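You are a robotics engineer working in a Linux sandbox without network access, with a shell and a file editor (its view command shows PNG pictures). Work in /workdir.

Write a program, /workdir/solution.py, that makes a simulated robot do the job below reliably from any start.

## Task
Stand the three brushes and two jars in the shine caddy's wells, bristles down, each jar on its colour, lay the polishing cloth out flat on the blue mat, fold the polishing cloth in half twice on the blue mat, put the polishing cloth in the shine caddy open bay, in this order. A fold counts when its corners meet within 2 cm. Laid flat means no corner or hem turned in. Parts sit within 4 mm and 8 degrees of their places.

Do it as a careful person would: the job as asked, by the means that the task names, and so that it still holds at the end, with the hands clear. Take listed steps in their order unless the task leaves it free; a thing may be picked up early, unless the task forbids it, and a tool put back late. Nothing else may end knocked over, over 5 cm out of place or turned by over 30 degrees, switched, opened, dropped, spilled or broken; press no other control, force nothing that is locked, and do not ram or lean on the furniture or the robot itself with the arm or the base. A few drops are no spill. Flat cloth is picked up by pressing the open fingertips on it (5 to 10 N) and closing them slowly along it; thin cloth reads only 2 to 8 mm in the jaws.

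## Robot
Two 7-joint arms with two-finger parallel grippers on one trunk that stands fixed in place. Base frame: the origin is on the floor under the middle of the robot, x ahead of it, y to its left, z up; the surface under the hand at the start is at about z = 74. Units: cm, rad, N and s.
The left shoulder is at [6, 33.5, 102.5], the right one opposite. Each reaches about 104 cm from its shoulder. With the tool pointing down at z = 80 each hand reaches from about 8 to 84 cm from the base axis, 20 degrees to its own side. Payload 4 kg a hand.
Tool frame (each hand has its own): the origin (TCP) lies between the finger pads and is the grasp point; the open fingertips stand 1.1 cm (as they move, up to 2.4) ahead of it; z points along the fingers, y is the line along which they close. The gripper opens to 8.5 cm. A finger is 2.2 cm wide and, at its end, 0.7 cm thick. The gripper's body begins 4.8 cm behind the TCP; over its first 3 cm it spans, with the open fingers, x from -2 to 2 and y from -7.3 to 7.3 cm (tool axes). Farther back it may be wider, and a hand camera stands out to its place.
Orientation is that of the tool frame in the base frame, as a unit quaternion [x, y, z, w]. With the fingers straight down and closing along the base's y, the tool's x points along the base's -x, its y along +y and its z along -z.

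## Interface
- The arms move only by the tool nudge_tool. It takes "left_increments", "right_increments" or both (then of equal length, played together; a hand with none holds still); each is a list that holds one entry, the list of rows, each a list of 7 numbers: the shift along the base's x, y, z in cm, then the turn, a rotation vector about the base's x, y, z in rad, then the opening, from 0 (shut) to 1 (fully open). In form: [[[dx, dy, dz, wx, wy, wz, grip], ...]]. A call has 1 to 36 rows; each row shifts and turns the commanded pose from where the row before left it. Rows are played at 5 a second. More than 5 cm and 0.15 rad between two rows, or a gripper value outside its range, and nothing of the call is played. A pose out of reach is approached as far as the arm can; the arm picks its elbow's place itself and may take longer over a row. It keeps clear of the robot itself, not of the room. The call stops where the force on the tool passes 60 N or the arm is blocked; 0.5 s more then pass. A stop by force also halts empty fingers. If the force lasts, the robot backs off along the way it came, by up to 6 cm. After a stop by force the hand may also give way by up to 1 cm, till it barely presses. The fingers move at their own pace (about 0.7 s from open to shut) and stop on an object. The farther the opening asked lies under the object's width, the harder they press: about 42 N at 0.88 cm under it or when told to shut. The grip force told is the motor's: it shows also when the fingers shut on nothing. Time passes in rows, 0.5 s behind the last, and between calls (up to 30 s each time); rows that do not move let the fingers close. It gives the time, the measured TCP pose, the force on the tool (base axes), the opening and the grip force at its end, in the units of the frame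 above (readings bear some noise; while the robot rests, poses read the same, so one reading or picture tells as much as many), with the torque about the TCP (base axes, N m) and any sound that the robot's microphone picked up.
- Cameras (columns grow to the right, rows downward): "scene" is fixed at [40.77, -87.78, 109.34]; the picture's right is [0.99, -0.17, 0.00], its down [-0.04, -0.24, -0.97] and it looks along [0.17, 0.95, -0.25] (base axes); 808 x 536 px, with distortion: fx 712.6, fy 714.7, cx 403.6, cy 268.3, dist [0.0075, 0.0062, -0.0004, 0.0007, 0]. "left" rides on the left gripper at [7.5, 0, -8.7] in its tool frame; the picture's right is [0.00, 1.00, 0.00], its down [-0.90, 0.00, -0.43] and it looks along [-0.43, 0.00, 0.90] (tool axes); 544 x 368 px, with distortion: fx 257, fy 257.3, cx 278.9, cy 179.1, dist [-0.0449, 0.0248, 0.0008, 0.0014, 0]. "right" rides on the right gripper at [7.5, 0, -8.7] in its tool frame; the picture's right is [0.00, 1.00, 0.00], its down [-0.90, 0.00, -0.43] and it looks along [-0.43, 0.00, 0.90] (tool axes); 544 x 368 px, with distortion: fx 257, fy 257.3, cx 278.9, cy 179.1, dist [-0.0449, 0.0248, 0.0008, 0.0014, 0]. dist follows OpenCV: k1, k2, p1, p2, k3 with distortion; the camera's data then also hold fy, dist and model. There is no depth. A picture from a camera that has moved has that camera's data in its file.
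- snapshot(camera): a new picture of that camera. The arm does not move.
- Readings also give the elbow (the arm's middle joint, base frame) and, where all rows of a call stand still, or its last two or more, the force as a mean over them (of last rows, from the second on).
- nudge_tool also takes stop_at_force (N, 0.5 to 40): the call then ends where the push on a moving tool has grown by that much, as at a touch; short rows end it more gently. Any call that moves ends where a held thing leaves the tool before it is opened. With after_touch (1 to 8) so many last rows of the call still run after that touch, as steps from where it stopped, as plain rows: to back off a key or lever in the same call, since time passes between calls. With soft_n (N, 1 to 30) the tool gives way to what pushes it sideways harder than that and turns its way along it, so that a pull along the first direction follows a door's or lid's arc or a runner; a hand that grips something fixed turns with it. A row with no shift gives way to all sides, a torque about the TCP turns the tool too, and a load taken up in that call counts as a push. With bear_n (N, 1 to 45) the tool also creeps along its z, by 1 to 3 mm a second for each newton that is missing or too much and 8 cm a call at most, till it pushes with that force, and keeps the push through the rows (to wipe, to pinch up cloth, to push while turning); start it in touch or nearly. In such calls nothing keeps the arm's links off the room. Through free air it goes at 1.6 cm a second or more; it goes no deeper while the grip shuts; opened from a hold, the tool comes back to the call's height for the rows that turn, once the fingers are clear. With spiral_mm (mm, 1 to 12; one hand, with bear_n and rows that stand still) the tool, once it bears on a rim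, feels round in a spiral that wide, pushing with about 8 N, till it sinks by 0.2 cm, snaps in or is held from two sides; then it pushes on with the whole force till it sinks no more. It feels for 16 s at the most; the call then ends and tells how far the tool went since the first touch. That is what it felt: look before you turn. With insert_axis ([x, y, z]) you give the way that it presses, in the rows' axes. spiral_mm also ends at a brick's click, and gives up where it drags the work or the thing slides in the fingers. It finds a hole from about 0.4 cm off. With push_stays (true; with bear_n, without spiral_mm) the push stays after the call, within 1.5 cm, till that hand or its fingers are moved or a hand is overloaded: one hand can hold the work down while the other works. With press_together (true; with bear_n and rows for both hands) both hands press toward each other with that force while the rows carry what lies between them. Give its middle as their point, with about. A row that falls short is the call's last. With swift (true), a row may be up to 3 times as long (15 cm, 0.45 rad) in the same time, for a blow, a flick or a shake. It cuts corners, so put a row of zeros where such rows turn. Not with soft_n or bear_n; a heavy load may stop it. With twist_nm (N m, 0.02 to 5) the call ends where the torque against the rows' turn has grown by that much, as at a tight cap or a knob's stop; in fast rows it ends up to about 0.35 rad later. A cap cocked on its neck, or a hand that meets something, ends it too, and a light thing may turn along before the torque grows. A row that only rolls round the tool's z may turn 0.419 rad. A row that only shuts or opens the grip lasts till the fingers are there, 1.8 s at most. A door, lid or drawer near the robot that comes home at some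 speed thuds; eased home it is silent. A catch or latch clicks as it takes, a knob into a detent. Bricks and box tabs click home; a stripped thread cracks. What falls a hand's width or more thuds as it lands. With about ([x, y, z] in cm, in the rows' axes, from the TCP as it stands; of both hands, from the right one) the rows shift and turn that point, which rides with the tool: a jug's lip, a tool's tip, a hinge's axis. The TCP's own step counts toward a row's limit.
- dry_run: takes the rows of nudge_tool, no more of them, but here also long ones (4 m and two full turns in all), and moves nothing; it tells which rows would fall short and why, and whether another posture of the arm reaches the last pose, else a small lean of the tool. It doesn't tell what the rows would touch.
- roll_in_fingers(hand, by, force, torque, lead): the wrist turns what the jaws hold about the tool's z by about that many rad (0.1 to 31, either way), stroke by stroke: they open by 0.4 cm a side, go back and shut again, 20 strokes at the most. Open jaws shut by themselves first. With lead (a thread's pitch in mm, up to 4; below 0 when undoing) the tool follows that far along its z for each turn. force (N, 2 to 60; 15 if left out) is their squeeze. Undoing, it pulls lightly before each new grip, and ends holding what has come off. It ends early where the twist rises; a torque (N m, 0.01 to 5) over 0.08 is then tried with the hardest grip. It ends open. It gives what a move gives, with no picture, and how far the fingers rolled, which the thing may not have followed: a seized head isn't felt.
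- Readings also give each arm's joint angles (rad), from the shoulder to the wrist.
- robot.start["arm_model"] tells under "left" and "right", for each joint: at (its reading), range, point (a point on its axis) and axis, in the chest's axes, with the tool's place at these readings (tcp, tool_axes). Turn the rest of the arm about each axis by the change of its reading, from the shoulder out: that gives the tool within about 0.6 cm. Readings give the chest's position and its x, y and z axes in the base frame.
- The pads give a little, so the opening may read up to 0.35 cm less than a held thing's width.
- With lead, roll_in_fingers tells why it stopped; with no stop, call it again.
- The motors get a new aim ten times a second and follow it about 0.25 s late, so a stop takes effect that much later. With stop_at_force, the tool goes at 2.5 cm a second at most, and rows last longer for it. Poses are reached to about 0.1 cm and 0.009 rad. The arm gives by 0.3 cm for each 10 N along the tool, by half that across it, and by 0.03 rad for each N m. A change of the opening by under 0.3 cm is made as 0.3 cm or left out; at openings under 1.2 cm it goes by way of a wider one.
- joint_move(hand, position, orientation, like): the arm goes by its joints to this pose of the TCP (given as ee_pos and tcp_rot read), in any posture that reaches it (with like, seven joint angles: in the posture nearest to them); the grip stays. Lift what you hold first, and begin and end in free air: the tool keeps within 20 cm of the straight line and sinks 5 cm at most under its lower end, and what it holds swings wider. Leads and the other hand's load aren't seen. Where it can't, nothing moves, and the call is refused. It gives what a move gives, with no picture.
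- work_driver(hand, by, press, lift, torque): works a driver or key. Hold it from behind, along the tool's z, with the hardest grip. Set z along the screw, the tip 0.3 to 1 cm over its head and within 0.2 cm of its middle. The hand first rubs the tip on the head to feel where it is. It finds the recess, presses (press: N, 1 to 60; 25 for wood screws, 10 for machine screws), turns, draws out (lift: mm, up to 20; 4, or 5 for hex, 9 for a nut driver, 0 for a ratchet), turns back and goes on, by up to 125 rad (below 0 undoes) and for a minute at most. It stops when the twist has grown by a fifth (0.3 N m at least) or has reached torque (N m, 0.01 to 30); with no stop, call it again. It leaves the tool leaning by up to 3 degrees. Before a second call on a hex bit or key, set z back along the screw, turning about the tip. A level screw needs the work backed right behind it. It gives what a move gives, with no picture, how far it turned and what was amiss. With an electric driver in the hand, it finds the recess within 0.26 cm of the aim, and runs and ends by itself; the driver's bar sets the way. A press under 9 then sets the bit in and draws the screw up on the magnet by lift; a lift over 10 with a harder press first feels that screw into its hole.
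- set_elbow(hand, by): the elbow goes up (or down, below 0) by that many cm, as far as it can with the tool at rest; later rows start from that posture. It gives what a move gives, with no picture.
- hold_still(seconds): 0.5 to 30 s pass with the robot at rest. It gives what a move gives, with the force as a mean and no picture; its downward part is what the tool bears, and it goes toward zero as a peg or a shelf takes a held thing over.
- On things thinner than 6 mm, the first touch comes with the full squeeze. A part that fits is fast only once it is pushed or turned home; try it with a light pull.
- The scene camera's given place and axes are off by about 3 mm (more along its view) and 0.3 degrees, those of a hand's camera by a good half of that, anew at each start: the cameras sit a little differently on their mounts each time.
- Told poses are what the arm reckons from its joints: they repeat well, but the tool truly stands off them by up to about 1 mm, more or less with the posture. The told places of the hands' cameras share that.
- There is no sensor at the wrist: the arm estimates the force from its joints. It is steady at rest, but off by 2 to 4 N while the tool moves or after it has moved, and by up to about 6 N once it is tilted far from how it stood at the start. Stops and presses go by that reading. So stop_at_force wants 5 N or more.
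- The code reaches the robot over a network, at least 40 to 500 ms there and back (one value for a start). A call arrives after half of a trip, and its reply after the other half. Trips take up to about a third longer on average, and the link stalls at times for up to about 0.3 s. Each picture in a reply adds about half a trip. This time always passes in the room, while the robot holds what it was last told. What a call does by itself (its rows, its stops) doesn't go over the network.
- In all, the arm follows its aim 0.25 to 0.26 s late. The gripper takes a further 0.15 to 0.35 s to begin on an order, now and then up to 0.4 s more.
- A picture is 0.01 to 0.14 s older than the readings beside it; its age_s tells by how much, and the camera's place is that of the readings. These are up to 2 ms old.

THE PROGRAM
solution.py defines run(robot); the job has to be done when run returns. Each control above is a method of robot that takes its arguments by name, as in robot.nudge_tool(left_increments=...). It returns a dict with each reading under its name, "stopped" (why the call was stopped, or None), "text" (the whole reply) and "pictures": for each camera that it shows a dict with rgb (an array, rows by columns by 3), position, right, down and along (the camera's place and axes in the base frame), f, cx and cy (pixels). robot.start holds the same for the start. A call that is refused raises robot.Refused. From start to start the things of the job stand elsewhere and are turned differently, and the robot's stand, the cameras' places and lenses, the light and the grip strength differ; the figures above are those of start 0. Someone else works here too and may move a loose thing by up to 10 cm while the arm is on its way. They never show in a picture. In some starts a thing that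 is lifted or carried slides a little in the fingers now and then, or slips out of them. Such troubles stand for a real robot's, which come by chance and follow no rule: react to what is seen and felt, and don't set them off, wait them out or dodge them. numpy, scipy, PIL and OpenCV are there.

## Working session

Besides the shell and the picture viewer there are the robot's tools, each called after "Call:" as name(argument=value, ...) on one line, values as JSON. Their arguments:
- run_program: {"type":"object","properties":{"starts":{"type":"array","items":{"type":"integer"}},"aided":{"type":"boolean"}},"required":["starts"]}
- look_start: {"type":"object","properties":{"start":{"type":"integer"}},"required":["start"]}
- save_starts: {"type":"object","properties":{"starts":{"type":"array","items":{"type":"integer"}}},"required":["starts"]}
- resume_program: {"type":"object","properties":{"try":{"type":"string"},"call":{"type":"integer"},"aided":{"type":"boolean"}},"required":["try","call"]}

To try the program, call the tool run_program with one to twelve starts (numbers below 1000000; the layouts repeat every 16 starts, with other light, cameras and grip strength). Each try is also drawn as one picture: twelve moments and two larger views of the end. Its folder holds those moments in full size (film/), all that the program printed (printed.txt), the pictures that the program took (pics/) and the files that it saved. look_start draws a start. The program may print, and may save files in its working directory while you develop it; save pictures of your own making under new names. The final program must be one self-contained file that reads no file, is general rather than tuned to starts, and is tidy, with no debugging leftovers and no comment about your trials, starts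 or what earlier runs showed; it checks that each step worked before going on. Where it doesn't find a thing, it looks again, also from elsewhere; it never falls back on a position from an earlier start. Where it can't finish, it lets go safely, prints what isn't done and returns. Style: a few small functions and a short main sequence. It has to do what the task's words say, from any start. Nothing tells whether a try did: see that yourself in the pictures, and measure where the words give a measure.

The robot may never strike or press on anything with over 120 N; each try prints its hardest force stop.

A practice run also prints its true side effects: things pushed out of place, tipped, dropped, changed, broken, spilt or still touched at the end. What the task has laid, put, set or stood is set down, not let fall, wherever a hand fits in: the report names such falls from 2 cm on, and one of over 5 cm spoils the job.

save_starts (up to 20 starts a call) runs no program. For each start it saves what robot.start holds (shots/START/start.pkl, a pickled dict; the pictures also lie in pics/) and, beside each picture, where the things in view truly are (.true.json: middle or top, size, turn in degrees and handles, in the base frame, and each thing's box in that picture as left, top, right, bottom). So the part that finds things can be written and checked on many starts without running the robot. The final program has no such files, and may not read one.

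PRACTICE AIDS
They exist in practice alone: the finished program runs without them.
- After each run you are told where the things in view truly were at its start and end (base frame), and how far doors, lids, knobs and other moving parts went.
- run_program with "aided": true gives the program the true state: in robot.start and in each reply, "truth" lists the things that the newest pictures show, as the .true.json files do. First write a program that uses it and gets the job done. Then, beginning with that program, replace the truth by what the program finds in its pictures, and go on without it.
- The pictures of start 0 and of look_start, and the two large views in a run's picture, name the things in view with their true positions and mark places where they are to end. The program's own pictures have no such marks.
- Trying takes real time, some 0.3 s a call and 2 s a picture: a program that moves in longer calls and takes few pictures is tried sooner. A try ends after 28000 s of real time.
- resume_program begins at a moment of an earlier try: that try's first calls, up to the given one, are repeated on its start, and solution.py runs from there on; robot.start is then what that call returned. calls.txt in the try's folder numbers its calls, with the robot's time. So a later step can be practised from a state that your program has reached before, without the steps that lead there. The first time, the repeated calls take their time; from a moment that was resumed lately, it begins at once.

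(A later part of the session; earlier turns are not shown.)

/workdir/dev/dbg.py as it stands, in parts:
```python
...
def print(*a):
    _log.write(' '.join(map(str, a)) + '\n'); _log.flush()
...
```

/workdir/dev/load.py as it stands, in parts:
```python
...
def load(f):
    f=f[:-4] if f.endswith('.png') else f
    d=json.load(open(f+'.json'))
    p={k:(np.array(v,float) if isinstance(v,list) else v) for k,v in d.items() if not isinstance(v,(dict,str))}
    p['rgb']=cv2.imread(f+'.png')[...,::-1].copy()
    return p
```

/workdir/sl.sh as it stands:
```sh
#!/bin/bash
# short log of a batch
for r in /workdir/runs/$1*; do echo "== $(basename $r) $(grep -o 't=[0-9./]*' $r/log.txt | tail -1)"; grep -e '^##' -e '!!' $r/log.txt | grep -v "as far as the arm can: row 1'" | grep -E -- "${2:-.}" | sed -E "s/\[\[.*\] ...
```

```bash
cd /workdir; ./sl.sh 066 'trailed|diagonal|edge|trouble|!!|STEP round' 1100 | sed -E 's/STEP round/R/g; s/The call was stopped//g'
```

```text
== 066_start18 t=596.5/1782
look o0.26 ;R;trailed 23.0 {l:0, 3.4} o0.19 ;diagonal 28.2 {l:0, 3.4, r:2, 1.7} o0.23 ;trailed 29.9 {r:2, 1.7} o0.3 ;diagonal 36.6 {l:0, 3.6, r:2, 1.7} o0.18 ;laid diagonal {l:0, 3.4, r:2, 1.7} o0.52 ;took corner {l:1, 1.1, r:2, 1.7} o0.56 ;trouble the cloth slipped out of the fingers;look o0.34 ;R;trailed 29.6 {l:1, 4.6} o0.25 ;diagonal 27.1 {l:1, 4.6, r:0, 2.1} o0.14 ;trailed 26.4 {r:0, 2.1} o0.27 ;diagonal 33.1 {l:2, 5.1, r:0, 2.1} o0.17 ;trailed 32.9 {l:2, 4.8} o0.26 ;diagonal 34.2 {l:2, 4.8, r:0, 1.9} o0.16 ;trailed 31.0 {r:0, 1.9} o0.3 ;diagonal 33.7 {l:2, 5.0, r:0, 1.9} o0.15 ;trouble the cloth does not open;look o0.3 ;R;trailed 28.2 {l:2, 2.4} o0.28 ;diagonal 31.0 {l:2, 4.6, r:0, 0.6} o0.17 ;trailed 28.7 {r:0, 0.6} o0.26 ;diagonal 29.0 {l:1, 2.2, r:0, 0.6} o0.18 ;trailed 30.0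 {l:2, 2.0} o0.3 ;diagonal 29.5 {l:1, 2.1, r:0, 5.4} o0.17 ;trailed 27.7 {r:0, 5.3} o0.24 ;diagonal 30.2 {l:1, 1.7, r:0, 5.2} o0.15 ;trouble the cloth does not open;look o0.29 ;R;trailed 26.7 {r:0, 8.3} o0.3 ;diagonal 31.8 {l:2, 2.0, r:0, 9.0} o0.17 ;trailed 35.3 {l:2, 

== 066_start19 t=606.8/1610
look o0.27 ;R;trailed 16.4 {r:1, 2.4} o0.14 ;diagonal 20.5 {l:2, 1.6, r:1, 2.6} o0.14 ;trailed 33.2 {l:2, 1.6} o0.3 ;diagonal 37.2 {l:2, 1.5, r:0, 1.3} o0.16 ;laid diagonal {l:2, 1.5, r:0, 1.3} o0.45 ;took corner {l:3, 1.3, r:0, 1.3} o0.42 ;edge 20.3 {l:3, 1.5, r:0, 1.3} o0.12 ;look o0.72 ;R;took side 26.8 {l:3, 2.7, r:2, 1.7} o0.68 ;hanging 26.5 {l:3, 2.6, r:2, 1.8} o0.13 ;look o0.95 ;R;look o0.98 ;look o0.99 ;look o0.5 ;look o0.3 ;look o0.29 ;

== 066_start20 t=633.0/1682
look o0.25 ;R;trailed 29.6 {r:1, 2.8} o0.31 ;diagonal 34.8 {l:3, 3.6, r:1, 2.7} o0.16 ;laid diagonal {l:3, 3.6, r:1, 2.7} o0.46 ;took corner {l:2, 0.8, r:1, 2.8} o0.49 ;edge 18.1 {l:2, 0.7, r:1, 2.9} o0.11 ;look o0.66 ;R;took side 27.0 {l:2, 2.0, r:3, 3.0} o0.63 ;hanging 28.1 {l:2, 1.9, r:3, 3.0} o0.14 ;look o0.87 ;R;took side 29.2 {l:1, 2.2, r:0, 1.9} o0.85 ;hanging 28.0 {l:1, 2.2, r:0, 2.0} o0.21 ;look o0.9 ;R;took side 26.2 {l:1, 2.6, r:0, 3.0} o0.82 ;hanging 28.0 {l:1, 3.1, r:0, 2.9} o0.11 ;look o0.86 ;R;took near 16.3 {l:3, 2.8, r:0, 2.0} o0.83 ;hanging 18.7 {l:3, 2.8, r:0, 2.7} o0.12 ;look o0.83 ;R;trailed 36.6 {r:1, 0.7} o0.51 ; !! [stopped in row 1 (left hand: the held thing left the tool;diagonal 37.0 {l:3, 2.5, r:1, 0.7} o0.21 ;laid diagonal {l:3, 2.5, r:1, 0.5} o0.51 ;took corner {l:2, 0.4, r:1, 0.6} o0.49 ;edge 18.9 {l:2, 0.3, r:1, 0.7} o0.09 ;look o0.91 ;

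== 066_start21 t=570.4/1630
look o0.27 ;R;trailed 22.8 {l:0, 2.5} o0.23 ;diagonal 37.1 {l:0, 2.6, r:2, 1.5} o0.2 ;laid diagonal {l:0, 2.5, r:2, 1.2} o0.42 ;took corner {l:1, 1.8, r:2, 1.3} o0.51 ;edge 20.1 {l:1, 1.8, r:2, 1.4} o0.08 ;look o0.89 ;R;took near 20.7 {l:0, 2.2, r:3, 2.5} o0.87 ; !! [stopped in row 13 (right hand: the held thing left the to;trouble the cloth slipped out of the fingers;look o0.34 ;R;trailed 16.9 {l:2, 8.8} o0.16 ;diagonal 16.1 {l:2, 8.6, r:0, 5.8} o0.15 ;trailed 30.3 {r:0, 5.7} o0.3 ;diagonal 34.6 {l:2, 3.0, r:0, 5.8} o0.15 ;trailed 31.1 {l:2, 3.1} o0.32 ;diagonal 34.1 {l:2, 3.1, r:0, 2.0} o0.12 ;trailed 32.6 {r:0, 1.9} o0.3 ;diagonal 32.6 {l:2, 2.6, r:0, 1.9} o0.13 ;trouble the cloth does not open;look o0.27 ;R;trailed 27.2 {r:0, 3.9} o0.21 ;diagonal 27.5 {l:1, 1.7, r:0, 3.9} o0.15 ;trailed 28.5 {l:1, 1.7} o0.37 ;diagonal 34.4 {l:1, 1.7, r:3, 3.4} o0.19 ;trailed 30.8 {r:3, 3.1} o0.32 ;diagonal 28.6 {l:1, 0.2, r:3, 3.1} o0.17 ;trailed 29.4 {l:1, 0.2} o0.36 ;diagonal 34.3 {l:1, 0.2, r:3, 4.5} o0.16 ;trouble the cloth does not open;look o0.29 ;

== 066_start22 t=774.0/1842
look o0.26 ;R;trailed 16.7 {r:1, 2.8} o0.12 ;diagonal 28.9 {l:3, 3.0, r:1, 2.8} o0.19 ;trailed 31.8 {l:3, 3.0} o0.27 ;diagonal 36.9 {l:3, 3.0, r:1, 1.7} o0.22 ;laid diagonal {l:3, 3.0, r:1, 1.7} o0.52 ;took corner {l:2, 0.3, r:1, 1.8} o0.54 ;edge 19.0 {l:2, 0.3, r:1, 1.7} o0.08 ;look o0.89 ;R;took near 20.7 {l:3, 1.3, r:0, 2.4} o0.87 ;hanging 21.0 {l:3, 1.5, r:0, 2.4} o0.08 ;look o0.96 ;R;look o0.97 ;took side 27.4 {l:2, 1.0, r:3, 2.0} o0.88 ;hanging 27.0 {l:2, 1.1, r:3, 2.2} o0.11 ;look o0.95 ;R;trouble the cloths corner is not where it was;look o0.97 ;R;trouble the cloths corner is not where it was;look o0.97 ;R;trouble the cloths corner is not where it was;look o0.9 ;R;took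 near 19.7 {l:0, 2.4, r:3, 1.7} o0.89 ;hanging 19.4 {l:0, 2.4, r:3, 1.7} o0.1 ;look o0.97 ;look o0.5 ;look o0.26 ;look o0.27 ;

== 066_start23 t=561.6/1394
look o0.27 ;R;trailed 31.5 {l:0, 2.8} o0.32 ;diagonal 36.6 {l:0, 2.8, r:2, 2.3} o0.12 ;laid diagonal {l:0, 2.7, r:2, 2.3} o0.45 ; !! [right hand out of reach: joint 1 at its end (1 is at the s;trouble the hands cannot get there;look o0.55 ;R; !! [stopped in row 1 (left hand: the held thing left the tool;trailed 37.2 {l:3, 1.2} o0.42 ; !! [right hand out of reach: joint 1 at its end (1 is at the s;trouble the hands cannot get there;look o0.45 ;R;trailed 19.3 {l:1, 6.3} o0.19 ; !! [right hand out of reach: joint 1 at its end (1 is at the s;trouble the hands cannot get there;look o0.27 ;R;trailed 32.1 {l:3, 2.4} o0.34 ; !! [right hand out of reach: joint 1 at its end (1 is at the s;trouble the hands cannot get there;look o0.38 ;R;trailed 28.7 {r:2, 1.9} o0.31 ;diagonal 32.4 {l:0, 8.0, r:2, 1.9} o0.14 ;trailed 25.9 {l:0, 7.4} o0.22 ; !! [right hand out of reach: joint 1 at its end (1 is at the s;diagonal 32.0 {l:0, 8.2, r:2, 1.6} o0.14 ;trailed 28.2 {r:2, 1.7} o0.3 ;diagonal 32.9 {l:0, 1.3, r:2, 1.7} o0.18 ;trailed 27.8 {l:0, 1.2} o0.23 ;diago

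== 066_start24 t=797.0/1760
look o0.33 ;R;trailed 26.2 {l:0, 1.9} o0.27 ;diagonal 31.8 {l:0, 2.5, r:2, 2.1} o0.2 ;trailed 32.4 {r:2, 2.2} o0.33 ;diagonal 36.9 {l:0, 1.5, r:2, 2.1} o0.14 ;laid diagonal {l:0, 1.4, r:2, 2.1} o0.48 ;took corner {l:1, 1.7, r:2, 2.2} o0.5 ;edge 19.7 {l:1, 1.7, r:2, 2.1} o0.08 ;look o0.79 ;R;took side 27.6 {l:1, 1.8, r:0, 2.0} o0.82 ;hanging 28.7 {l:1, 1.7, r:0, 1.9} o0.1 ;look o0.96 ;R;look o0.96 ;look o0.97 ;look o0.99 ; !! [stopped in row 1 (right hand: the held thing left the too;took near 20.2 {l:3, 1.5, r:0, 1.9} o0.91 ;hanging 20.9 {l:3, 1.6, r:0, 2.1} o0.08 ;look o0.95 ;R;trouble the cloths corner is not where it was;look o0.97 ;R;look o0.97 ;look o0.86 ;took side 28.4 {l:2, 1.7, r:3, 1.1} o0.89 ;hanging 28.8 {l:2, 1.7, r:3, 1.1} o0.14 ;look o0.99 ;look o0.51 ;look o0.29 ;look o0.28 ;

== 066_start26 t=537.0/1491
look o0.25 ;R;trailed 32.3 {l:0, 2.2} o0.27 ;diagonal 35.1 {l:0, 2.1, r:2, 1.5} o0.11 ;laid diagonal {l:0, 2.1, r:2, 1.6} o0.44 ;took corner {l:1, 1.9, r:2, 1.6} o0.48 ; !! [stopped in row 3 (left hand: the held thing left the tool;trouble the cloth slipped out of the fingers; !! [right hand out of reach: the arm would meet the other arm;;look o0.27 ;R;trailed 23.9 {r:3, 10.9} o0.25 ;diagonal 19.1 {l:0, 11.9, r:3, 10.5} o0.11 ;trailed 20.6 {l:0, 11.9} o0.23 ;diagonal 25.1 {l:0, 11.9, r:3, 0.7} o0.15 ;trailed 24.8 {r:3, 0.7} o0.19 ;diagonal 28.1 {l:0, 9.7, r:3, 0.7} o0.14 ;trailed 26.1 {l:0, 9.8} o0.21 ;diagonal 29.2 {l:0, 9.6, r:2, 1.9} o0.19 ;trouble the cloth does not open;look o0.32 ;R;trailed 36.0 {l:2, 2.1} o0.31 ;diagonal 37.0 {l:2, 2.0, r:0, 2.4} o0.14 ;laid diagonal {l:2, 2.1, r:0, 2.3} o0.52 ;took corner {l:2, 2.0, r:1, 1.7} o0.51 ;edge 20.6 {l:2, 2.1, r:1, 1.6} o0.12 ;look o0.86 ;R;took near 20.3 {l:3, 2.7, r:0, 2.1}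 o0.87 ;hanging 20.3 {l:3, 2.8, r:0, 2.0} o0.12 ;look o0.96 ;R;trouble the cloths corner is not where it was;look o

== 066_start27 t=574.4/1366
look o0.24 ;R;trailed 33.8 {l:3, 0.8} o0.41 ;diagonal 33.6 {l:3, 0.9, r:1, 2.5} o0.28 ;trailed 25.8 {r:1, 2.6} o0.26 ;diagonal 32.0 {l:3, 1.5, r:1, 2.5} o0.14 ;trailed 33.0 {l:3, 1.5} o0.33 ;diagonal 37.1 {l:3, 1.5, r:1, 2.0} o0.14 ;laid diagonal {l:3, 1.6, r:1, 2.0} o0.49 ;took corner {l:3, 1.5, r:0, 1.3} o0.48 ;edge 17.6 {l:3, 1.6, r:0, 1.2} o0.1 ;look o0.66 ;R;took side 28.2 {l:0, 1.2, r:1, 2.0} o0.67 ;hanging 28.7 {l:0, 1.1, r:1, 2.0} o0.15 ;look o0.9 ;R;trouble the cloths corner is not where it was;look o0.94 ;R;look o0.96 ;look o0.76 ;took side 29.1 {l:3, 1.3, r:2, 1.4} o0.74 ;hanging 28.7 {l:3, 1.3, r:2, 1.3} o0.18 ;look o0.91 ;R;took side 29.6 {l:0, 1.2, r:1, 1.5} o0.93 ;hanging 28.7 {l:0, 1.2, r:1, 1.4} o0.19 ;look o0.97 ;R;look o1.0 ;took near 20.5 {l:2, 2.3, r:1, 2.1} o0.95 ;hanging 21.0 {l:2, 2.6, r:1, 2.5} o0.09 ; !! [stopped in row 26 (right hand: the held thing left the to;trouble the cloth slipped out of the fingers;look o0.38 ;

== 066_start28 t=543.5/1334
look o0.27 ;R;trailed 26.2 {l:0, 2.5} o0.28 ;diagonal 30.7 {l:0, 2.6, r:1, 12.2} o0.14 ;trailed 32.1 {r:2, 12.2} o0.27 ;diagonal 31.8 {l:0, 1.9, r:1, 12.2} o0.16 ;trailed 32.2 {l:0, 1.9} o0.28 ;diagonal 37.1 {l:0, 2.0, r:2, 1.5} o0.12 ;laid diagonal {l:0, 1.9, r:2, 1.5} o0.51 ;took corner {l:0, 1.9, r:3, 2.1} o0.51 ; !! [stopped in row 3 (right hand: the held thing left the too;trouble the cloth slipped out of the fingers; !! [stopped in row 14 (left hand: the held thing left the too;look o0.37 ;R; !! [stopped in row 10 (left hand: the held thing left the too;trouble the cloth slipped out of the fingers;look o0.31 ;R; !! [stopped in row 11 (left hand: the held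 thing left the too;trouble the cloth slipped out of the fingers;look o0.29 ;R; !! [stopped in row 25 (right hand: the arm was blocked; the c; !! [stopped in row 8 (right hand: the arm was blocked; the co;trouble the hands cannot get there;look o0.3 ;R; !! [stopped in row 14 (left hand: the held thing left the too;trouble the cloth slipped out of the fingers;look o0.3 ;R; !! 

== 066_start29 t=593.7/1581
look o0.29 ;R;trailed 27.6 {l:0, 3.7} o0.27 ;diagonal 34.2 {l:0, 4.2, r:2, 1.0} o0.11 ;trailed 32.9 {r:2, 1.0} o0.31 ;diagonal 37.2 {l:0, 0.9, r:2, 1.0} o0.14 ;laid diagonal {l:0, 0.8, r:2, 1.0} o0.49 ;took corner {l:0, 0.8, r:3, 1.7} o0.49 ;edge 19.0 {l:0, 0.9, r:3, 1.6} o0.11 ;look o0.54 ;R;took side 28.5 {l:3, 2.3, r:2, 2.7} o0.51 ;hanging 28.0 {l:3, 3.6, r:2, 2.3} o0.19 ;look o0.71 ;R;took side 28.9 {l:0, 2.3, r:1, 2.8} o0.69 ;hanging 28.1 {l:0, 2.3, r:1, 2.9} o0.18 ;look o0.83 ;R;took side 27.9 {l:3, 2.4, r:2, 2.1} o0.76 ;hanging 27.8 {l:3, 2.4, r:2, 2.2} o0.18 ;look o0.86 ;R;took near 18.0 {l:1, 2.7, r:2, 1.7} o0.82 ;hanging 20.3 {l:1, 2.8, r:2, 1.6} o0.1 ;look o0.86 ;R;took side 25.2 {l:3, 1.2, r:2, 2.8} o0.81 ;hanging 25.7 {l:3, 1.3, r:2, 2.8} o0.1 ;look o0.87 ;R;trailed 33.2 {l:1, 2.4} o0.34 ;diagonal 34.9 {l:1, 2.4, r:3, 4.6} o0.16 ;laid diagonal {l:1, 2.5, r:3, 4.4} o0.42 ;took corner {l:0, 1.0, r:3, 4.5} o0.43 ;edge 18.9 {l:0, 1.1, r:3, 4.7} o0.09 ;look o0.61 ;

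== 066_start30 t=623.0/1653
look o0.31 ;R;trailed 24.6 {l:0, 2.8} o0.26 ;diagonal 37.0 {l:0, 2.8, r:2, 2.0} o0.2 ;laid diagonal {l:0, 2.8, r:2, 2.1} o0.43 ;took corner {l:0, 2.8, r:3, 1.7} o0.41 ;edge 16.9 {l:0, 2.8, r:3, 1.8} o0.1 ;look o0.57 ;R;trailed 31.5 {r:2, 2.4} o0.26 ;diagonal 36.8 {l:0, 1.1, r:2, 2.3} o0.18 ;laid diagonal {l:0, 1.2, r:2, 2.4} o0.38 ;took corner {l:0, 1.1, r:3, 1.3} o0.39 ;edge 15.9 {l:0, 1.2, r:3, 1.3} o0.08 ;look o0.63 ;R;took side 28.0 {l:3, 1.5, r:2, 2.2} o0.63 ;hanging 28.9 {l:3, 1.6, r:2, 2.2} o0.1 ;look o0.95 ;R;look o0.49 ;took near 22.9 {l:1, 1.5, r:3, 2.1} o0.46 ;hanging 21.0 {l:1, 1.5, r:3, 2.2} o0.27 ;look o0.4 ;R;trailed 32.2 {r:0, 0.6} o0.32 ;diagonal 30.6 {l:2, 2.3, r:0, 0.6} o0.17 ;trailed 24.6 {l:2, 2.5} o0.27 ;diagonal 30.0 {l:2, 2.6, r:0, 2.5} o0.15 ;trailed 30.2 {r:0, 2.5} o0.31 ;diagonal 37.0 {l:2, 1.8, r:0, 2.5} o0.19 ;laid diagonal {l:2, 1.7, r:0, 2.5} o0.48 ;took corner {l:3, 0.5, r:0, 2.5} o0.49 ;edge 20.3 {l:3, 0.6, r:0, 2.5} o0.1 ;look o0.82 ;
```

```bash
cd /workdir; ./sl.sh 063 'trailed|diagonal|edge|trouble|!!|STEP round' 500 | sed -E 's/STEP round/R/g; s/The call was stopped//g'; ls runs/066_start18; python3 - <<'E'
import json,glob
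for r in sorted(glob.glob('runs/066*')):
    print(r, open(r+'/printed.txt').read()[:300] if glob.glob(r+'/printed.txt') else None)
E
```

```text
== 063_start10 t=507.2/1280
look o0.25 ;trailed 25.0 {l:0, 2.4} o0.26 ;diagonal 37.2 {l:0, 2.5, r:2, 1.3} o0.15 ;laid diagonal {l:0, 2.6, r:2, 1.3} o0.45 ;took corner {l:0, 2.5, r:3, 2.0} o0.51 ;edge 17.8 {l:0, 2.6, r:3, 1.9} o0.1 ;look o0.69 ;trailed 30.3 {r:2, 2.7} o0.23 ;diagonal 35.2 {l:0, 2.2, r:2, 2.6} o0.13 ;laid diagonal {l:0, 2.2, r:2, 2.7} o0.45 ;took corner {l:0, 2.2, r:3, 1.4} o0.5 ;edge 19.0 {l:0, 2.2, r:3, 1.3} o0.09 ;look o0.7 ;took side 27.7 {l:3, 1.8, r:2, 2.0} o0.65 ;hanging 28.7 {l:3, 1.7, r:2, 1.9} o0.1

== 063_start11 t=629.0/1830
look o0.24 ;trailed 30.8 {l:3, 0.8} o0.4 ;diagonal 30.9 {l:3, 0.8, r:1, 9.8} o0.19 ;trailed 29.1 {r:1, 10.5} o0.27 ;diagonal 27.8 {l:3, 0.9, r:1, 10.7} o0.13 ;trailed 28.0 {l:3, 0.9} o0.28 ; !! [stopped in row 1 (right hand: the held thing left the too;diagonal 34.3 {l:3, 0.8, r:1, 2.5} o0.17 ;trailed 31.6 {r:1, 2.5} o0.35 ;diagonal 34.1 {l:3, 2.5, r:1, 2.6} o0.15 ;trouble the cloth does not open;look o0.36 ;trailed 24.7 {l:2, 2.4} o0.25 ;diagonal 28.6 {l:2, 2.4, r:0, 10.6} o0.18 ;trailed 24.6 {

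== 063_start12 t=666.8/1578
look o0.27 ;trailed 30.0 {l:0, 2.6} o0.33 ;diagonal 36.6 {l:0, 2.5, r:2, 2.6} o0.12 ;laid diagonal {l:0, 2.4, r:2, 2.6} o0.48 ;took corner {l:1, 1.2, r:2, 2.7} o0.51 ;edge 21.1 {l:1, 1.2, r:2, 2.8} o0.11 ;look o0.6 ;took side 27.8 {l:1, 3.3, r:0, 2.5} o0.57 ;hanging 27.9 {l:1, 3.2, r:0, 2.2} o0.14 ;look o0.86 ;took side 28.8 {l:2, 2.3, r:3, 3.1} o0.81 ;hanging 28.1 {l:2, 2.5, r:3, 3.1} o0.14 ;look o0.89 ;took side 28.8 {l:2, 1.2, r:3, 1.5} o0.86 ;hanging 28.2 {l:2, 2.3, r:3, 1.5} o0.1 ;look o0.9

== 063_start13 t=521.5/1259
look o0.29 ;trailed 19.5 {r:0, 6.8} o0.21 ;diagonal 27.8 {l:2, 2.2, r:0, 7.7} o0.21 ;trailed 30.3 {l:2, 2.1} o0.24 ;diagonal 37.1 {l:2, 2.1, r:0, 2.6} o0.14 ;laid diagonal {l:2, 2.2, r:0, 2.7} o0.38 ;took corner {l:3, 1.6, r:0, 2.6} o0.38 ;edge 17.8 {l:3, 1.3, r:0, 2.7} o0.13 ;look o0.51 ;took side 26.8 {l:3, 2.0, r:2, 1.6} o0.51 ;hanging 28.5 {l:3, 2.2, r:2, 1.6} o0.09 ;look o0.92 ;took side 27.7 {l:3, 1.1, r:2, 2.4} o0.93 ;hanging 28.6 {l:3, 1.2, r:2, 2.3} o0.1 ;look o0.97 ;look o0.99 ;look o1

== 063_start14 t=587.9/1525
look o0.31 ;trailed 23.3 {l:0, 2.6} o0.23 ;diagonal 28.8 {l:0, 2.5, r:1, 0.9} o0.23 ;trailed 29.7 {r:1, 1.0} o0.22 ;diagonal 28.8 {l:0, 2.2, r:2, 1.7} o0.25 ;trailed 29.2 {l:0, 2.2} o0.29 ;diagonal 36.8 {l:0, 2.3, r:2, 2.2} o0.24 ;laid diagonal {l:0, 2.2, r:2, 2.2} o0.25 ;took corner {l:1, 6.8, r:2, 2.2} o0.27 ;edge 10.3 {l:1, 9.9, r:2, 2.2} o0.1 ;look o0.53 ;trailed 27.7 {r:3, 1.9} o0.32 ;diagonal 36.9 {l:1, 2.3, r:3, 1.9} o0.17 ;laid diagonal {l:1, 2.3, r:3, 2.0} o0.49 ;took corner {l:1, 2.3, 

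== 063_start2 t=417.1/1022
look o0.26 ;trailed 25.2 {l:0, 3.2} o0.28 ;diagonal 36.7 {l:0, 3.3, r:2, 2.1} o0.15 ;laid diagonal {l:0, 3.2, r:2, 2.2} o0.41 ;took corner {l:0, 3.2, r:3, 0.7} o0.49 ;edge 16.9 {l:0, 3.0, r:3, 0.7} o0.08 ;look o0.78 ;took side 26.8 {l:3, 1.0, r:2, 2.5} o0.77 ;hanging 28.1 {l:3, 1.1, r:2, 2.3} o0.11 ;look o0.95 ;look o1.0 ;look o0.49 ;look o0.31 ;look o0.32 ;

== 063_start3 t=414.4/1043
look o0.27 ;trailed 33.1 {r:2, 5.1} o0.34 ;diagonal 31.8 {l:0, 1.8, r:2, 4.5} o0.15 ;trailed 35.3 {l:0, 1.7} o0.26 ;diagonal 37.0 {l:0, 1.8, r:2, 2.0} o0.11 ;laid diagonal {l:0, 1.7, r:2, 1.9} o0.51 ;took corner {l:0, 1.7, r:3, 1.8} o0.5 ;edge 19.7 {l:0, 1.8, r:3, 1.8} o0.09 ;look o0.7 ;trouble the cloth could not be pinched;look o0.69 ;trailed 30.0 {r:2, 1.3} o0.26 ;diagonal 36.8 {l:0, 6.1, r:2, 1.4} o0.18 ;laid diagonal {l:0, 6.1, r:2, 1.3} o0.54 ;took corner {l:1, 0.4, r:2, 1.3} o0.55 ;edge 2

== 063_start4 t=715.3/1867
look o0.25 ;trailed 25.1 {r:1, 2.8} o0.31 ; !! [stopped in row 1 (left hand: the held thing left the tool;diagonal 32.1 {l:3, 2.2, r:1, 2.9} o0.17 ;trailed 25.9 {l:3, 2.2} o0.33 ;diagonal 34.7 {l:3, 2.2, r:1, 2.2} o0.16 ;trailed 33.7 {r:1, 2.1} o0.33 ;diagonal 36.8 {l:3, 2.4, r:1, 2.2} o0.17 ;laid diagonal {l:3, 2.5, r:1, 2.1} o0.5 ;took corner {l:2, 0.7, r:1, 2.2} o0.52 ;edge 18.0 {l:2, 0.7, r:1, 2.1} o0.08 ;look o0.72 ;trailed 26.5 {l:3, 1.9} o0.31 ;diagonal 29.4 {l:3, 1.9, r:1, 7.2} o0.18 ;tr

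== 063_start5 t=467.4/1255
look o0.27 ;trailed 26.7 {l:0, 2.6} o0.29 ;diagonal 29.3 {l:0, 2.6, r:2, 2.6} o0.19 ;trailed 27.4 {r:2, 2.5} o0.25 ;diagonal 27.6 {l:0, 2.4, r:2, 2.5} o0.2 ;trailed 27.3 {l:0, 2.5} o0.29 ;diagonal 36.9 {l:0, 2.5, r:2, 1.6} o0.15 ;laid diagonal {l:0, 2.5, r:2, 1.7} o0.44 ;took corner {l:0, 2.6, r:3, 2.0} o0.48 ;edge 16.9 {l:0, 2.6, r:3, 1.9} o0.09 ;look o0.59 ;took side 27.2 {l:3, 1.7, r:2, 2.2} o0.59 ;hanging 28.6 {l:3, 1.8, r:2, 2.1} o0.1 ;look o0.97 ;look o1.0 ;look o0.51 ;look o0.26 ;look o0.

== 063_start6 t=576.7/1356
look o0.26 ;trailed 29.4 {r:1, 2.2} o0.27 ;diagonal 36.6 {l:3, 5.5, r:1, 2.2} o0.15 ;laid diagonal {l:3, 4.6, r:1, 2.1} o0.5 ;took corner {l:2, 0.4, r:1, 2.1} o0.53 ;edge 18.6 {l:2, 0.3, r:1, 2.2} o0.09 ;look o0.75 ;took side 29.1 {l:2, 1.7, r:3, 2.9} o0.73 ;hanging 28.1 {l:2, 1.6, r:3, 2.9} o0.12 ;look o0.88 ;took side 28.5 {l:1, 2.6, r:0, 2.1} o0.82 ;hanging 28.2 {l:1, 2.6, r:0, 2.0} o0.14 ;look o0.91 ;took near 19.8 {l:3, 2.9, r:0, 1.6} o0.92 ;hanging 20.5 {l:3, 3.1, r:0, 1.7} o0.1 ;look o0.9

== 063_start7 t=437.1/1336
look o0.27 ;trailed 27.8 {l:0, 2.9} o0.33 ;diagonal 34.1 {l:0, 2.8, r:2, 1.2} o0.11 ;trailed 28.7 {r:2, 1.1} o0.25 ;diagonal 34.1 {l:0, 7.7, r:2, 1.1} o0.2 ;trailed 28.3 {l:0, 7.8} o0.3 ;diagonal 31.9 {l:0, 7.8, r:2, 3.4} o0.14 ;trailed 31.5 {r:2, 2.1} o0.3 ;diagonal 35.0 {l:0, 2.3, r:2, 3.2} o0.15 ;laid diagonal {l:0, 2.4, r:2, 2.7} o0.46 ; !! [stopped in row 1 (left hand: the held thing left the tool;took corner {l:1, 1.7, r:2, 2.6} o0.48 ;edge 16.5 {l:1, 1.7, r:2, 4.2} o0.12 ;look o0.38 ;trai

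== 063_start8 t=415.9/955
look o0.33 ;trailed 29.5 {l:0, 1.8} o0.3 ;diagonal 36.9 {l:0, 3.0, r:2, 2.6} o0.19 ;laid diagonal {l:0, 2.7, r:2, 2.7} o0.41 ; !! [stopped in row 1 (right hand: the held thing left the too;took corner {l:0, 2.6, r:3, 1.7} o0.42 ;edge 16.7 {l:0, 2.5, r:3, 1.7} o0.1 ;look o0.78 ;took near 20.2 {l:1, 1.0, r:2, 1.8} o0.79 ;hanging 20.9 {l:1, 1.0, r:2, 1.8} o0.09 ;look o0.91 ;took side 28.1 {l:3, 1.8, r:2, 1.2} o0.88 ;hanging 28.8 {l:3, 1.8, r:2, 1.3} o0.1 ;look o0.95 ;look o0.99 ;look o0.51 ;look o0

calls.txt
film
film.png
log.txt
pics
printed.txt
solution.py
runs/066_start18 
runs/066_start19 
runs/066_start20 
runs/066_start21 
runs/066_start22 
runs/066_start23 
runs/066_start24 
runs/066_start26 
runs/066_start27 
runs/066_start28 
runs/066_start29 
runs/066_start30 
```

```bash
cd /workdir; ls -t dev/*.py | head -70 | tr '\n' ' '; echo; for r in $(ls -d runs/0[3-6]* | awk -F_ '!s[$1]++'); do echo "$(basename $r) n=$(ls -d ${r%%_*}* | wc -l) $(grep -c . $r/log.txt) $(grep '## meet' $r/log.txt | sed -E 's/\[\[.*\]\]//; s/## meet //; s/ open / o/' | tr '\n' ';' | cut -c1-260)"; done
```

```text
dev/u5.py dev/e29.py dev/dbg.py dev/cloth_v8.py dev/fold_v3.py dev/cn.py dev/e28.py dev/u4.py dev/cloth_v7.py dev/an2.py dev/an1.py dev/e27.py dev/m.py dev/fold_v2.py dev/lk2.py dev/u3.py dev/e26.py dev/t_hem.py dev/pm.py dev/cloth_v6.py dev/fold_v1.py dev/e25.py dev/e24.py dev/e23.py dev/t_v.py dev/t_flat.py dev/u2.py dev/cloth_v5.py dev/feat.py dev/lk.py dev/cloth_v4.py dev/data.py dev/cloth_v3.py dev/sel.py dev/u1.py dev/cloth_v2.py dev/e22.py dev/e21.py dev/e20.py dev/e19.py dev/e16.py dev/e18.py dev/e17.py dev/p3.py dev/t2.py dev/p2.py dev/p1.py dev/t1.py dev/cad.py dev/p0.py dev/e14.py dev/e15.py dev/e13.py dev/e12.py dev/e11.py dev/e10.py dev/lib.py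 dev/e9.py dev/e8.py dev/e7.py dev/e6.py dev/e5.py dev/e4.py dev/e3.py dev/e2.py dev/plans.py dev/t_corner.py dev/cloth_v1.py dev/load.py dev/e1.py 
030_start4 n=1 45 
031_start0 n=8 9 
032_start9 n=1 124 
033_start0 n=8 150 
034_start1 n=2 121 
035_start11 n=4 382 
036_start4 n=1 37 [('10', 0.8), ('32', 0.6)] (55.3, -0.6, 74.9], [55.8, 0.0, 74.8], [55.9, 24.8, 74.2], [55.4, 24.5, 74.4);
037_start4 n=1 46 [('10', 0.8), ('32', 0.6)] (55.3, -0.6, 74.9], [55.8, 0.0, 74.8], [55.9, 24.8, 74.2], [55.4, 24.5, 74.4);[('31', 6.4)] (58.8, -6.2, 97.7], [59.9, -1.4, 82.2], [64.1, 3.9, 74.2], [60.6, -4.9, 76.9);[('21', 6.1), ('31', 4.5), ('32', 6.8)] (57.3, 17.8, 77.3], [57
038_start4 n=1 55 [('10', 0.8), ('32', 0.6)] (55.3, -0.6, 74.9], [55.8, 0.0, 74.8], [55.9, 24.8, 74.2], [55.4, 24.5, 74.4);[] (57.0, 0.6, 101.5], [73.4, 3.4, 89.9], [64.2, 6.8, 74.2], [55.7, 3.6, 80.0);[] (57.0, 23.6, 80.0], [70.2, 17.3, 74.9], [65.3, 5.9, 75.1], [55.7, 8.9, 75
039_start4 n=1 22 
040_start4 n=1 59 [('10', 0.8), ('32', 0.6)] (55.3, -0.6, 74.9], [55.8, 0.0, 74.8], [55.9, 24.8, 74.2], [55.4, 24.5, 74.4);[] (55.2, 6.3, 100.8], [70.6, 2.9, 89.9], [63.7, 7.9, 74.2], [56.2, 7.0, 78.4);[] (55.2, 29.3, 79.9], [68.5, 18.4, 75.3], [64.8, 6.6, 75.5], [56.6, 8.6, 75
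041_start4 n=1 86 [('10', 3.1), ('32', 3.4)] (52.3, -1.3, 78.4], [52.3, 0.9, 76.2], [53.8, 25.4, 77.1], [51.0, 23.6, 77.9);[('10', 2.9), ('32', 1.8)] (56.9, -1.3, 74.7], [54.6, 0.5, 74.7], [55.8, 25.7, 74.2], [56.1, 23.9, 74.5);[('10', 2.9), ('32', 1.8)] (56.9, -1.3, 74.7], [54
042_start4 n=1 53 [('10', 2.1), ('20', 2.2), ('21', 1.3), ('30', 2.3), ('31', 1.5), ('32', 1.9)] (57.5, 11.9, 74.2], [55.6, 10.9, 74.2], [55.4, 12.0, 74.9], [56.3, 10.4, 75.4);[('10', 2.1), ('20', 2.2), ('21', 1.4), ('30', 2.5), ('31', 1.5), ('32', 2.3)] (57.4, 12.0, 74.2], [55
043_start4 n=1 55 [('10', 2.1), ('20', 2.2), ('21', 1.3), ('30', 2.3), ('31', 1.5), ('32', 1.9)] (57.5, 11.9, 74.2], [55.6, 10.9, 74.2], [55.4, 12.0, 74.9], [56.3, 10.4, 75.4);[('10', 2.3), ('20', 2.7), ('21', 1.6), ('30', 3.0), ('31', 1.4), ('32', 2.1)] (57.3, 12.1, 74.2], [55
044_start4 n=1 43 
045_start4 n=1 106 [('10', 0.8), ('32', 0.6)] (55.3, -0.6, 74.9], [55.8, 0.0, 74.8], [55.9, 24.8, 74.2], [55.4, 24.5, 74.4);[('10', 0.4), ('20', 1.7), ('21', 1.6), ('30', 2.4), ('31', 2.1), ('32', 1.3)] (55.7, 14.9, 77.0], [55.5, 15.2, 77.2], [56.5, 16.3, 76.5], [56.4, 17.1, 77.
046_start0 n=6 320 
047_start0 n=6 255 
048_start0 n=7 180 
049_start8 n=1 48 
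050_start5 n=1 48 
051_start8 n=1 130 
052_start5 n=1 130 
053_start8 n=1 88 
054_start0 n=10 323 
055_start8 n=1 34 
056_start6 n=1 37 start 10=2.6 20=3.0 21=1.3 30=2.7 31=2.4 32=1.5  o0.27;gripped 10=2.5 20=3.1 21=1.3 30=2.6 31=2.2 32=1.4  o0.26;hanging 10=3.3 20=4.4 21=2.2 30=3.7 31=4.2 32=3.5  o0.1;laid 10=3.7 20=4.3 21=3.2 30=4.6 31=5.4 32=2.6  o0.22;moved 10=3.6 20=4.1 21=2.5 30=5.1 31=5
057_start8 n=1 45 start  o0.95;patted  o0.97;
058_start8 n=1 112 start  o0.95;patted  o0.95;hang1 21=3.2 30=2.4  o0.15;f1 21=1.9 30=1.5  o0.51;took2 21=2.0 30=1.8  o0.48;hang2 10=2.4 20=3.0 21=3.2 30=2.2 31=2.2 32=1.0  o0.08;laid 10=2.1 20=2.5 21=2.5 30=1.9 31=2.4 32=0.7  o0.26;opened 10=2.0 20=2.6 21=2.5 30=2.0 31=2.5 32=0
059_start8 n=1 138 start  o0.95;hang1 21=3.3 30=2.7  o0.11;f1 21=2.1 30=1.1  o0.51;took2 21=2.4 30=1.4  o0.48;hang2 10=3.7 20=2.3 21=3.5 30=2.0 31=3.0 32=0.6  o0.08;f2 10=2.8 20=1.4 21=3.2 30=1.3 31=3.5 32=0.7  o0.27;patted 10=3.1 20=1.6 21=3.2 30=1.5 31=3.7 32=0.7  o0.27;took3 
060_start8 n=1 168 start  o0.95;hang1 21=3.2 30=2.6  o0.13;f1 21=2.0 30=1.0  o0.51;hems 21=2.0 30=1.0  o0.51;hems 21=1.1 30=1.1  o0.51;hems 21=1.0 30=1.2  o0.51;hems 21=0.9 30=1.2  o0.52;took2 21=2.5 30=1.1  o0.47;hang2 10=1.4 32=1.9  o0.1;f2 10=0.9 20=7.1 21=7.8 30=7.8 32=2.9  
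061_start0 n=12 326 hang1 21=2.8 30=1.8  o0.13;f1 21=0.7 30=1.2  o0.51;hems 21=0.7 30=1.2  o0.51;took2 21=2.2 30=2.0  o0.47;hang 10=3.7 32=6.6  o0.12;f2 10=2.8 32=5.5  o0.31;f2p 10=2.8 32=5.5  o0.31;hang 10=3.1 32=3.5  o0.11;f3 10=2.4 32=5.0  o0.33;f3p 10=2.4 32=5.0  o0.33;
062_start11 n=1 98 start  o0.98;took  o0.95;dragged  o0.93;over  o0.45;landed 21=2.7 30=2.7  o0.46;opened 21=3.9 30=2.6  o0.45;f1 21=3.7 30=1.1  o0.45;f1p 21=4.6 30=1.8  o0.45;
063_start10 n=12 396 ironed  o0.94;pulled  o0.97;squared  o0.97;hang1 21=2.4 30=0.9  o0.12;f1 21=1.7 30=1.2  o0.5;hems 21=1.7 30=1.2  o0.5;hems 21=1.7 30=1.2  o0.5;took2 21=1.8 30=1.4  o0.48;hang 10=4.0 20=7.4 21=5.8 30=5.6 31=5.7 32=3.4  o0.09;f2 10=3.0 20=5.5 21=4.3 30=4.7 31=4.
064_start11 n=1 175 start  o0.98;hang1 21=0.9 30=1.1  o0.11;f1 21=0.1 30=0.2  o0.51;hems 21=0.1 30=0.2  o0.51;end 21=0.4 30=0.4  o0.46;
065_start11 n=1 242 start  o0.98;ironed  o0.97;ironed  o0.99;hang1 21=0.9 30=0.5  o0.12;f1 21=0.2 30=0.6  o0.51;pulled 21=0.2 30=0.7  o0.5;pulled 21=0.4 30=0.9  o0.51;took2 21=0.5 30=1.1  o0.46;hang 10=3.3 20=3.3 21=0.9 30=2.1 31=3.4 32=3.0  o0.1;laid old 10=2.2 20=2.6 21=0.8 30=
066_start18 n=12 481 round  o0.26;round  o0.34;round 31=4.9  o0.3;round 21=2.4 30=5.8  o0.29;last  o0.6;
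```

```bash
cd /workdir; tail -60 runs/062_start11/solution.py | sed -n '/^def run/,$p'; grep '## meet' runs/062_start11/log.txt | cut -c1-250; ls runs/062_start11/pics | head -40; python3 - <<'E'
import json
t=json.load(open('/workdir/shots/0/pics/000_scene.true.json')) if __import__('os').path.exists('/workdir/shots/0/pics/000_scene.true.json') else None
import glob
f=glob.glob('/workdir/shots/0/**/*.true.json',recursive=True); print(f)
t=json.load(open([x for x in f if 'scene' in x][0]))
print(json.dumps([x for x in (t if isinstance(t,list) else t['things']) if 'cloth' in x['name'] or 'mat' in x['name'] or 'table' in x['name'] or 'bench' in x['name']])[:2500])
E
```

```text
def run(robot):
    arms = resume(robot)
    mat = Mat(*MATS)
    print('## mat', mat.middle, mat.left)
    centre_cameras(arms, mat)
    cloth = see(arms, mat, 'start')
    fl, nl, nr, fr = cloth.frame()
    ends = {'left': cloth.corner(1, 1), 'right': cloth.corner(-1, 1)}
    arms.raise_elbows()
    reach(arms, {"left": park("left", mat)})
    take_hem_end(arms, "right", mat, cloth, ends)
    reach(arms, {"right": tips_at(fingertips(arms, "right") + [0, 0, 1], aim(0, 25, 25))})
    take_hem_end(arms, "left", mat, cloth, ends)
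    tips(arms, 'took')
    back = unit(fl + nl - fr - nr)
    turn_over(arms, mat, lambda d: {'left': aim(0, 40, max(0, d - 125) * 0.3), 'right': aim(0, 25, 25 + max(0, d - 125) * 0.3)}, {'left': fl, 'right': nl}, {'left': fr, 'right': nr}, back, 25.7, 5 * back, short={'left': 0, 'right': 0.7})
    cloth = see(arms, mat, 'f1')
    fl, nl, nr, fr = cloth.frame()
    paths = [[corner + unit(np.sign(cloth.frame().mean(0) - corner)) * [1.3, depth] for depth in (4.5, 2.8, 1.4)] for corner in (fr, nr)]
    pat(arms, {'left': paths[0]}, MAT + 0.1)
    pat(arms, {'left': paths[1]}, MAT + 0.1)
    cloth = see(arms, mat, 'f1p')
## meet start [[85.8, -8.5, 74.5], [53.5, -9.7, 74.2], [53.5, 15.9, 74.2], [85.8, 16.1, 74.2]] open 0.98
## meet took [[85.4, -7.6, 74.5], [52.7, -7.1, 74.2], [53.7, 15.8, 75.8], [85.7, 16.0, 74.9]] open 0.95
## meet dragged [[86.5, -2.4, 74.5], [53.8, -3.2, 74.2], [54.3, 19.5, 77.7], [85.2, 20.7, 77.6]] open 0.93
## meet over [[86.5, -2.4, 74.5], [53.8, -3.2, 74.2], [53.8, 2.3, 82.7], [84.7, 3.6, 82.5]] open 0.45
## meet landed 21=2.7 30=2.7 [[86.5, -2.5, 74.4], [53.7, -3.2, 74.2], [54.0, -0.7, 75.2], [85.6, -0.1, 75.1]] open 0.46
## meet opened 21=3.9 30=2.6 [[86.5, -2.5, 74.5], [53.7, -3.2, 74.2], [54.0, 0.7, 74.6], [85.7, 0.0, 74.7]] open 0.45
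## meet f1 21=3.7 30=1.1 [[86.5, -2.9, 74.5], [53.8, -5.7, 74.3], [53.7, -2.0, 74.6], [85.5, -2.5, 74.7]] open 0.45
## meet f1p 21=4.6 30=1.8 [[86.5, -2.9, 74.5], [53.8, -5.7, 74.3], [53.6, -1.1, 74.8], [85.5, -1.5, 74.9]] open 0.45
106_left.json
106_left.png
107_right.json
107_right.png
110_left.json
110_left.png
111_scene.json
111_scene.png
116_right.json
116_right.png
124_right.json
124_right.png
133_left.json
133_left.png
138_scene.json
138_scene.png
141_scene.json
141_scene.png
143_left.json
143_left.png
144_right.json
144_right.png
145_scene.json
145_scene.png
147_scene.json
147_scene.png
148_left.json
148_left.png
149_right.json
149_right.png
151_scene.json
151_scene.png
156_left.json
156_left.png
157_scene.json
157_scene.png
168_left.json
168_left.png
169_scene.json
169_scene.png
['/workdir/shots/0/pics/000_scene.true.json', '/workdir/shots/0/pics/000_right.true.json', '/workdir/shots/0/pics/000_left.true.json']
[{"name": "polishing cloth", "centre": [77.4, 1.1, 76.0], "corners": [[68.4, -2.6, 74.2], [86.9, -5.3, 74.9], [86.4, 10.6, 74.4], [69.3, 7.5, 74.2]], "top_z": 80.0, "own_corners": [[69.3, 7.5, 74.2], [68.4, -2.6, 74.2], [84.4, -0.2, 74.3], [81.9, 13.2, 74.5]], "lies_open": 0.34, "box": [485, 299, 642, 357]}, {"name": "blue mat", "top": [70.8, 3.0, 74.1], "size": [36.0, 37.0], "yaw": -90.0}]
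```

View /workdir/runs/062_start11/film.png

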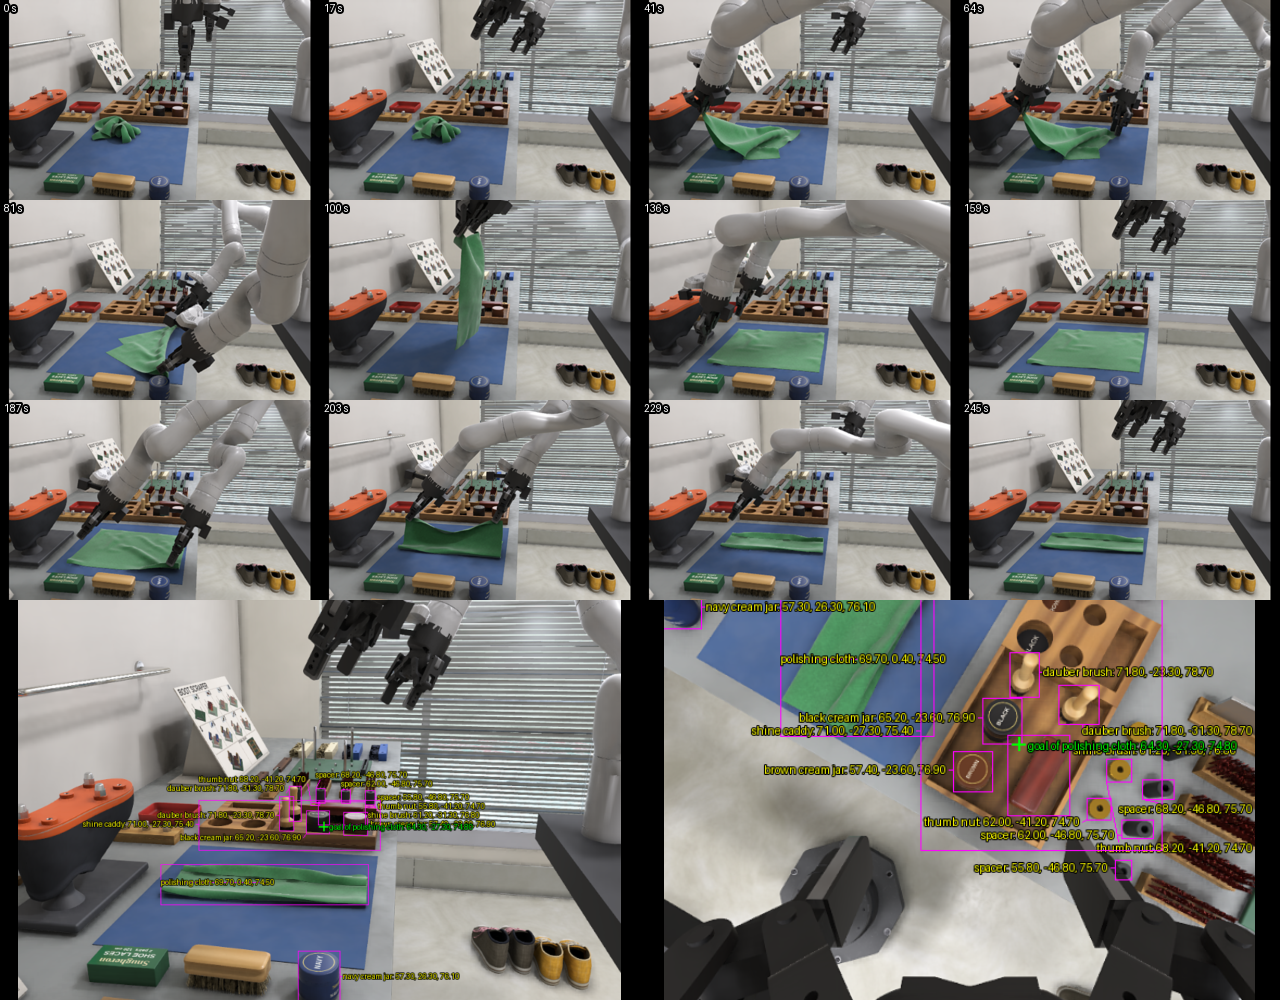

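```bash
cd /workdir; for s in 28; do grep -B3 -A0 'held thing left' runs/066_start$s/log.txt | sed -E 's/ e=\[[^]]*\] q=\[[^]]*\]//g' | cut -c1-260; done | head -60; echo; for r in runs/06[136]_start*; do echo -n "$(basename $r):$(grep 'held thing left' $r/log.txt | grep -vc 'row 1 ') "; done
```

```text
[88] snap scene
## took corner {'l': (0, 1.9), 'r': (3, 2.1)} [[55.5, 25.6, 77.2], [75.0, 1.4, 75.0], [59.5, -12.3, 74.1], [76.9, 13.2, 74.2]] open 0.51 top 79.6 edges [31.2 20.7 30.9 24.9]
[89] t=175.0/512 STOP l p=[56.93, 24.58, 86.74] a=[-25, 44, 0] f=[4.1, -2.5, -0.5] gap=0.24 r p=[74.51, 12.69, 85.2] a=[16, 39, 0] f=[-1.0, 1.6, -2.0] gap=0.0
   !! ['stopped in row 3 (right hand): the held thing left the tool; the commanded pose is now the measured one']
--
[90] t=176.7/517 r p=[74.53, 12.67, 85.15] a=[16, 39, 0] f=[-1.1, 1.7, -1.9] gap=4.56
[91] t=178.3/521 r p=[71.48, 6.66, 94.14] a=[16, 39, 0] f=[-0.6, 1.8, -3.2] gap=4.56
[92] t=182.1/536 STOP l p=[52.08, 9.29, 108.31] a=[-29, 36, 0] f=[1.5, -0.2, 1.7] gap=0.0
   !! ['stopped in row 14 (left hand): the held thing left the tool; the commanded pose is now the measured one']
--
## w l 0.24
[118] t=237.5/643 l p=[55.46, 18.88, 91.01] a=[-60, 18, 0] f=[0.3, -0.5, 1.4] gap=0.24 r p=[50.0, -22.18, 101.98] a=[30, 30, 0] f=[-1.6, 3.1, -2.3] gap=8.51
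[119] t=240.5/653 STOP l p=[57.24, 4.33, 112.53] a=[-48, 39, 0] f=[1.7, 0.3, 2.3] gap=0.03
   !! ['stopped in row 10 (left hand): the held thing left the tool; the commanded pose is now the measured one']
--
## w l 0.19
[136] t=265.6/699 l p=[63.77, 20.95, 91.01] a=[-80, 18, 0] f=[1.8, -0.1, 0.0] gap=0.19 r p=[50.03, -22.16, 101.98] a=[30, 30, 0] f=[-3.0, 1.7, -1.5] gap=8.51
[137] t=268.5/710 STOP l p=[59.1, 4.29, 113.3] a=[-52, 39, 0] f=[1.6, -1.0, -1.3] gap=0.0
   !! ['stopped in row 11 (left hand): the held thing left the tool; the commanded pose is now the measured one']
--
## w l 0.24
[178] t=341.9/857 l p=[77.41, 8.07, 91.09] a=[0, 22, 0] f=[0.4, 0.3, 1.8] gap=0.24 r p=[49.77, -22.08, 102.44] a=[30, 31, 0] f=[-2.5, 0.6, -2.7] gap=8.48
[179] t=345.8/870 STOP l p=[58.16, 0.01, 118.63] a=[-44, 45, 0] f=[1.7, -0.9, 1.6] gap=0.0
   !! ['stopped in row 14 (left hand): the held thing left the tool; the commanded pose is now the measured one']
--
[201] t=381.7/935 r p=[49.79, -22.04, 102.39] a=[30, 31, 0] f=[-0.5, 0.4, -3.1] gap=4.48
[202] t=382.9/938 r p=[46.67, -28.0, 102.41] a=[30, 31, 0] f=[-1.1, -0.4, -1.6] gap=4.48
[203] t=385.1/946 STOP l p=[53.17, 7.56, 109.62] a=[-30, 36, 0] f=[-0.1, -0.9, 1.5] gap=0.0
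   !! ['stopped in row 8 (left hand): the held thing left the tool; the commanded pose is now the measured one']
--
[256] t=483.6/1186 l p=[65.97, 12.04, 77.1] a=[-25, 18, 0] f=[-1.1, -0.6, 1.4] gap=0.29
## w l 0.29
[257] t=485.2/1191 STOP l p=[67.01, 14.18, 86.65] a=[-25, 22, 0] f=[1.1, -0.4, 0.9] gap=0.0 r p=[83.32, -2.27, 99.4] a=[37, 44, 0] f=[-2.5, 1.1, -3.8] gap=0.19
   !! ['stopped in row 4 (left hand): the held thing left the tool; the commanded pose is now the measured one']
--
## w l 0.32
[278] t=529.7/1310 l p=[59.24, 17.82, 89.06] a=[-65, 17, -1] f=[9.9, -7.6, -32.1] gap=0.16 r p=[49.91, -22.09, 101.97] a=[30, 30, 0] f=[0.0, 1.2, -1.1] gap=8.48
[279] t=532.1/1320 STOP l p=[58.72, 9.89, 104.84] a=[-56, 31, 1] f=[-0.1, -1.5, 1.7] gap=0.0
   !! ['stopped in row 8 (left hand): the held thing left the tool; the commanded pose is now the measured one']

061_start0:0 061_start11:0 061_start12:0 061_start13:0 061_start2:0 061_start3:0 061_start4:0 061_start5:0 061_start6:0 061_start7:0 061_start8:0 061_start9:0 063_start10:0 063_start11:1 063_start12:0 063_start13:0 063_start14:0 063_start2:0 063_start3:0 063_start4:0 063_start5:0 063_start6:0 063_start7:0 063_start8:0 066_start18:0 066_start19:0 066_start20:0 066_start21:1 066_start22:0 066_start23:0 066_start24:0 066_start26:1 066_start27:1 066_start28:8 066_start29:0 066_start30:0 
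```

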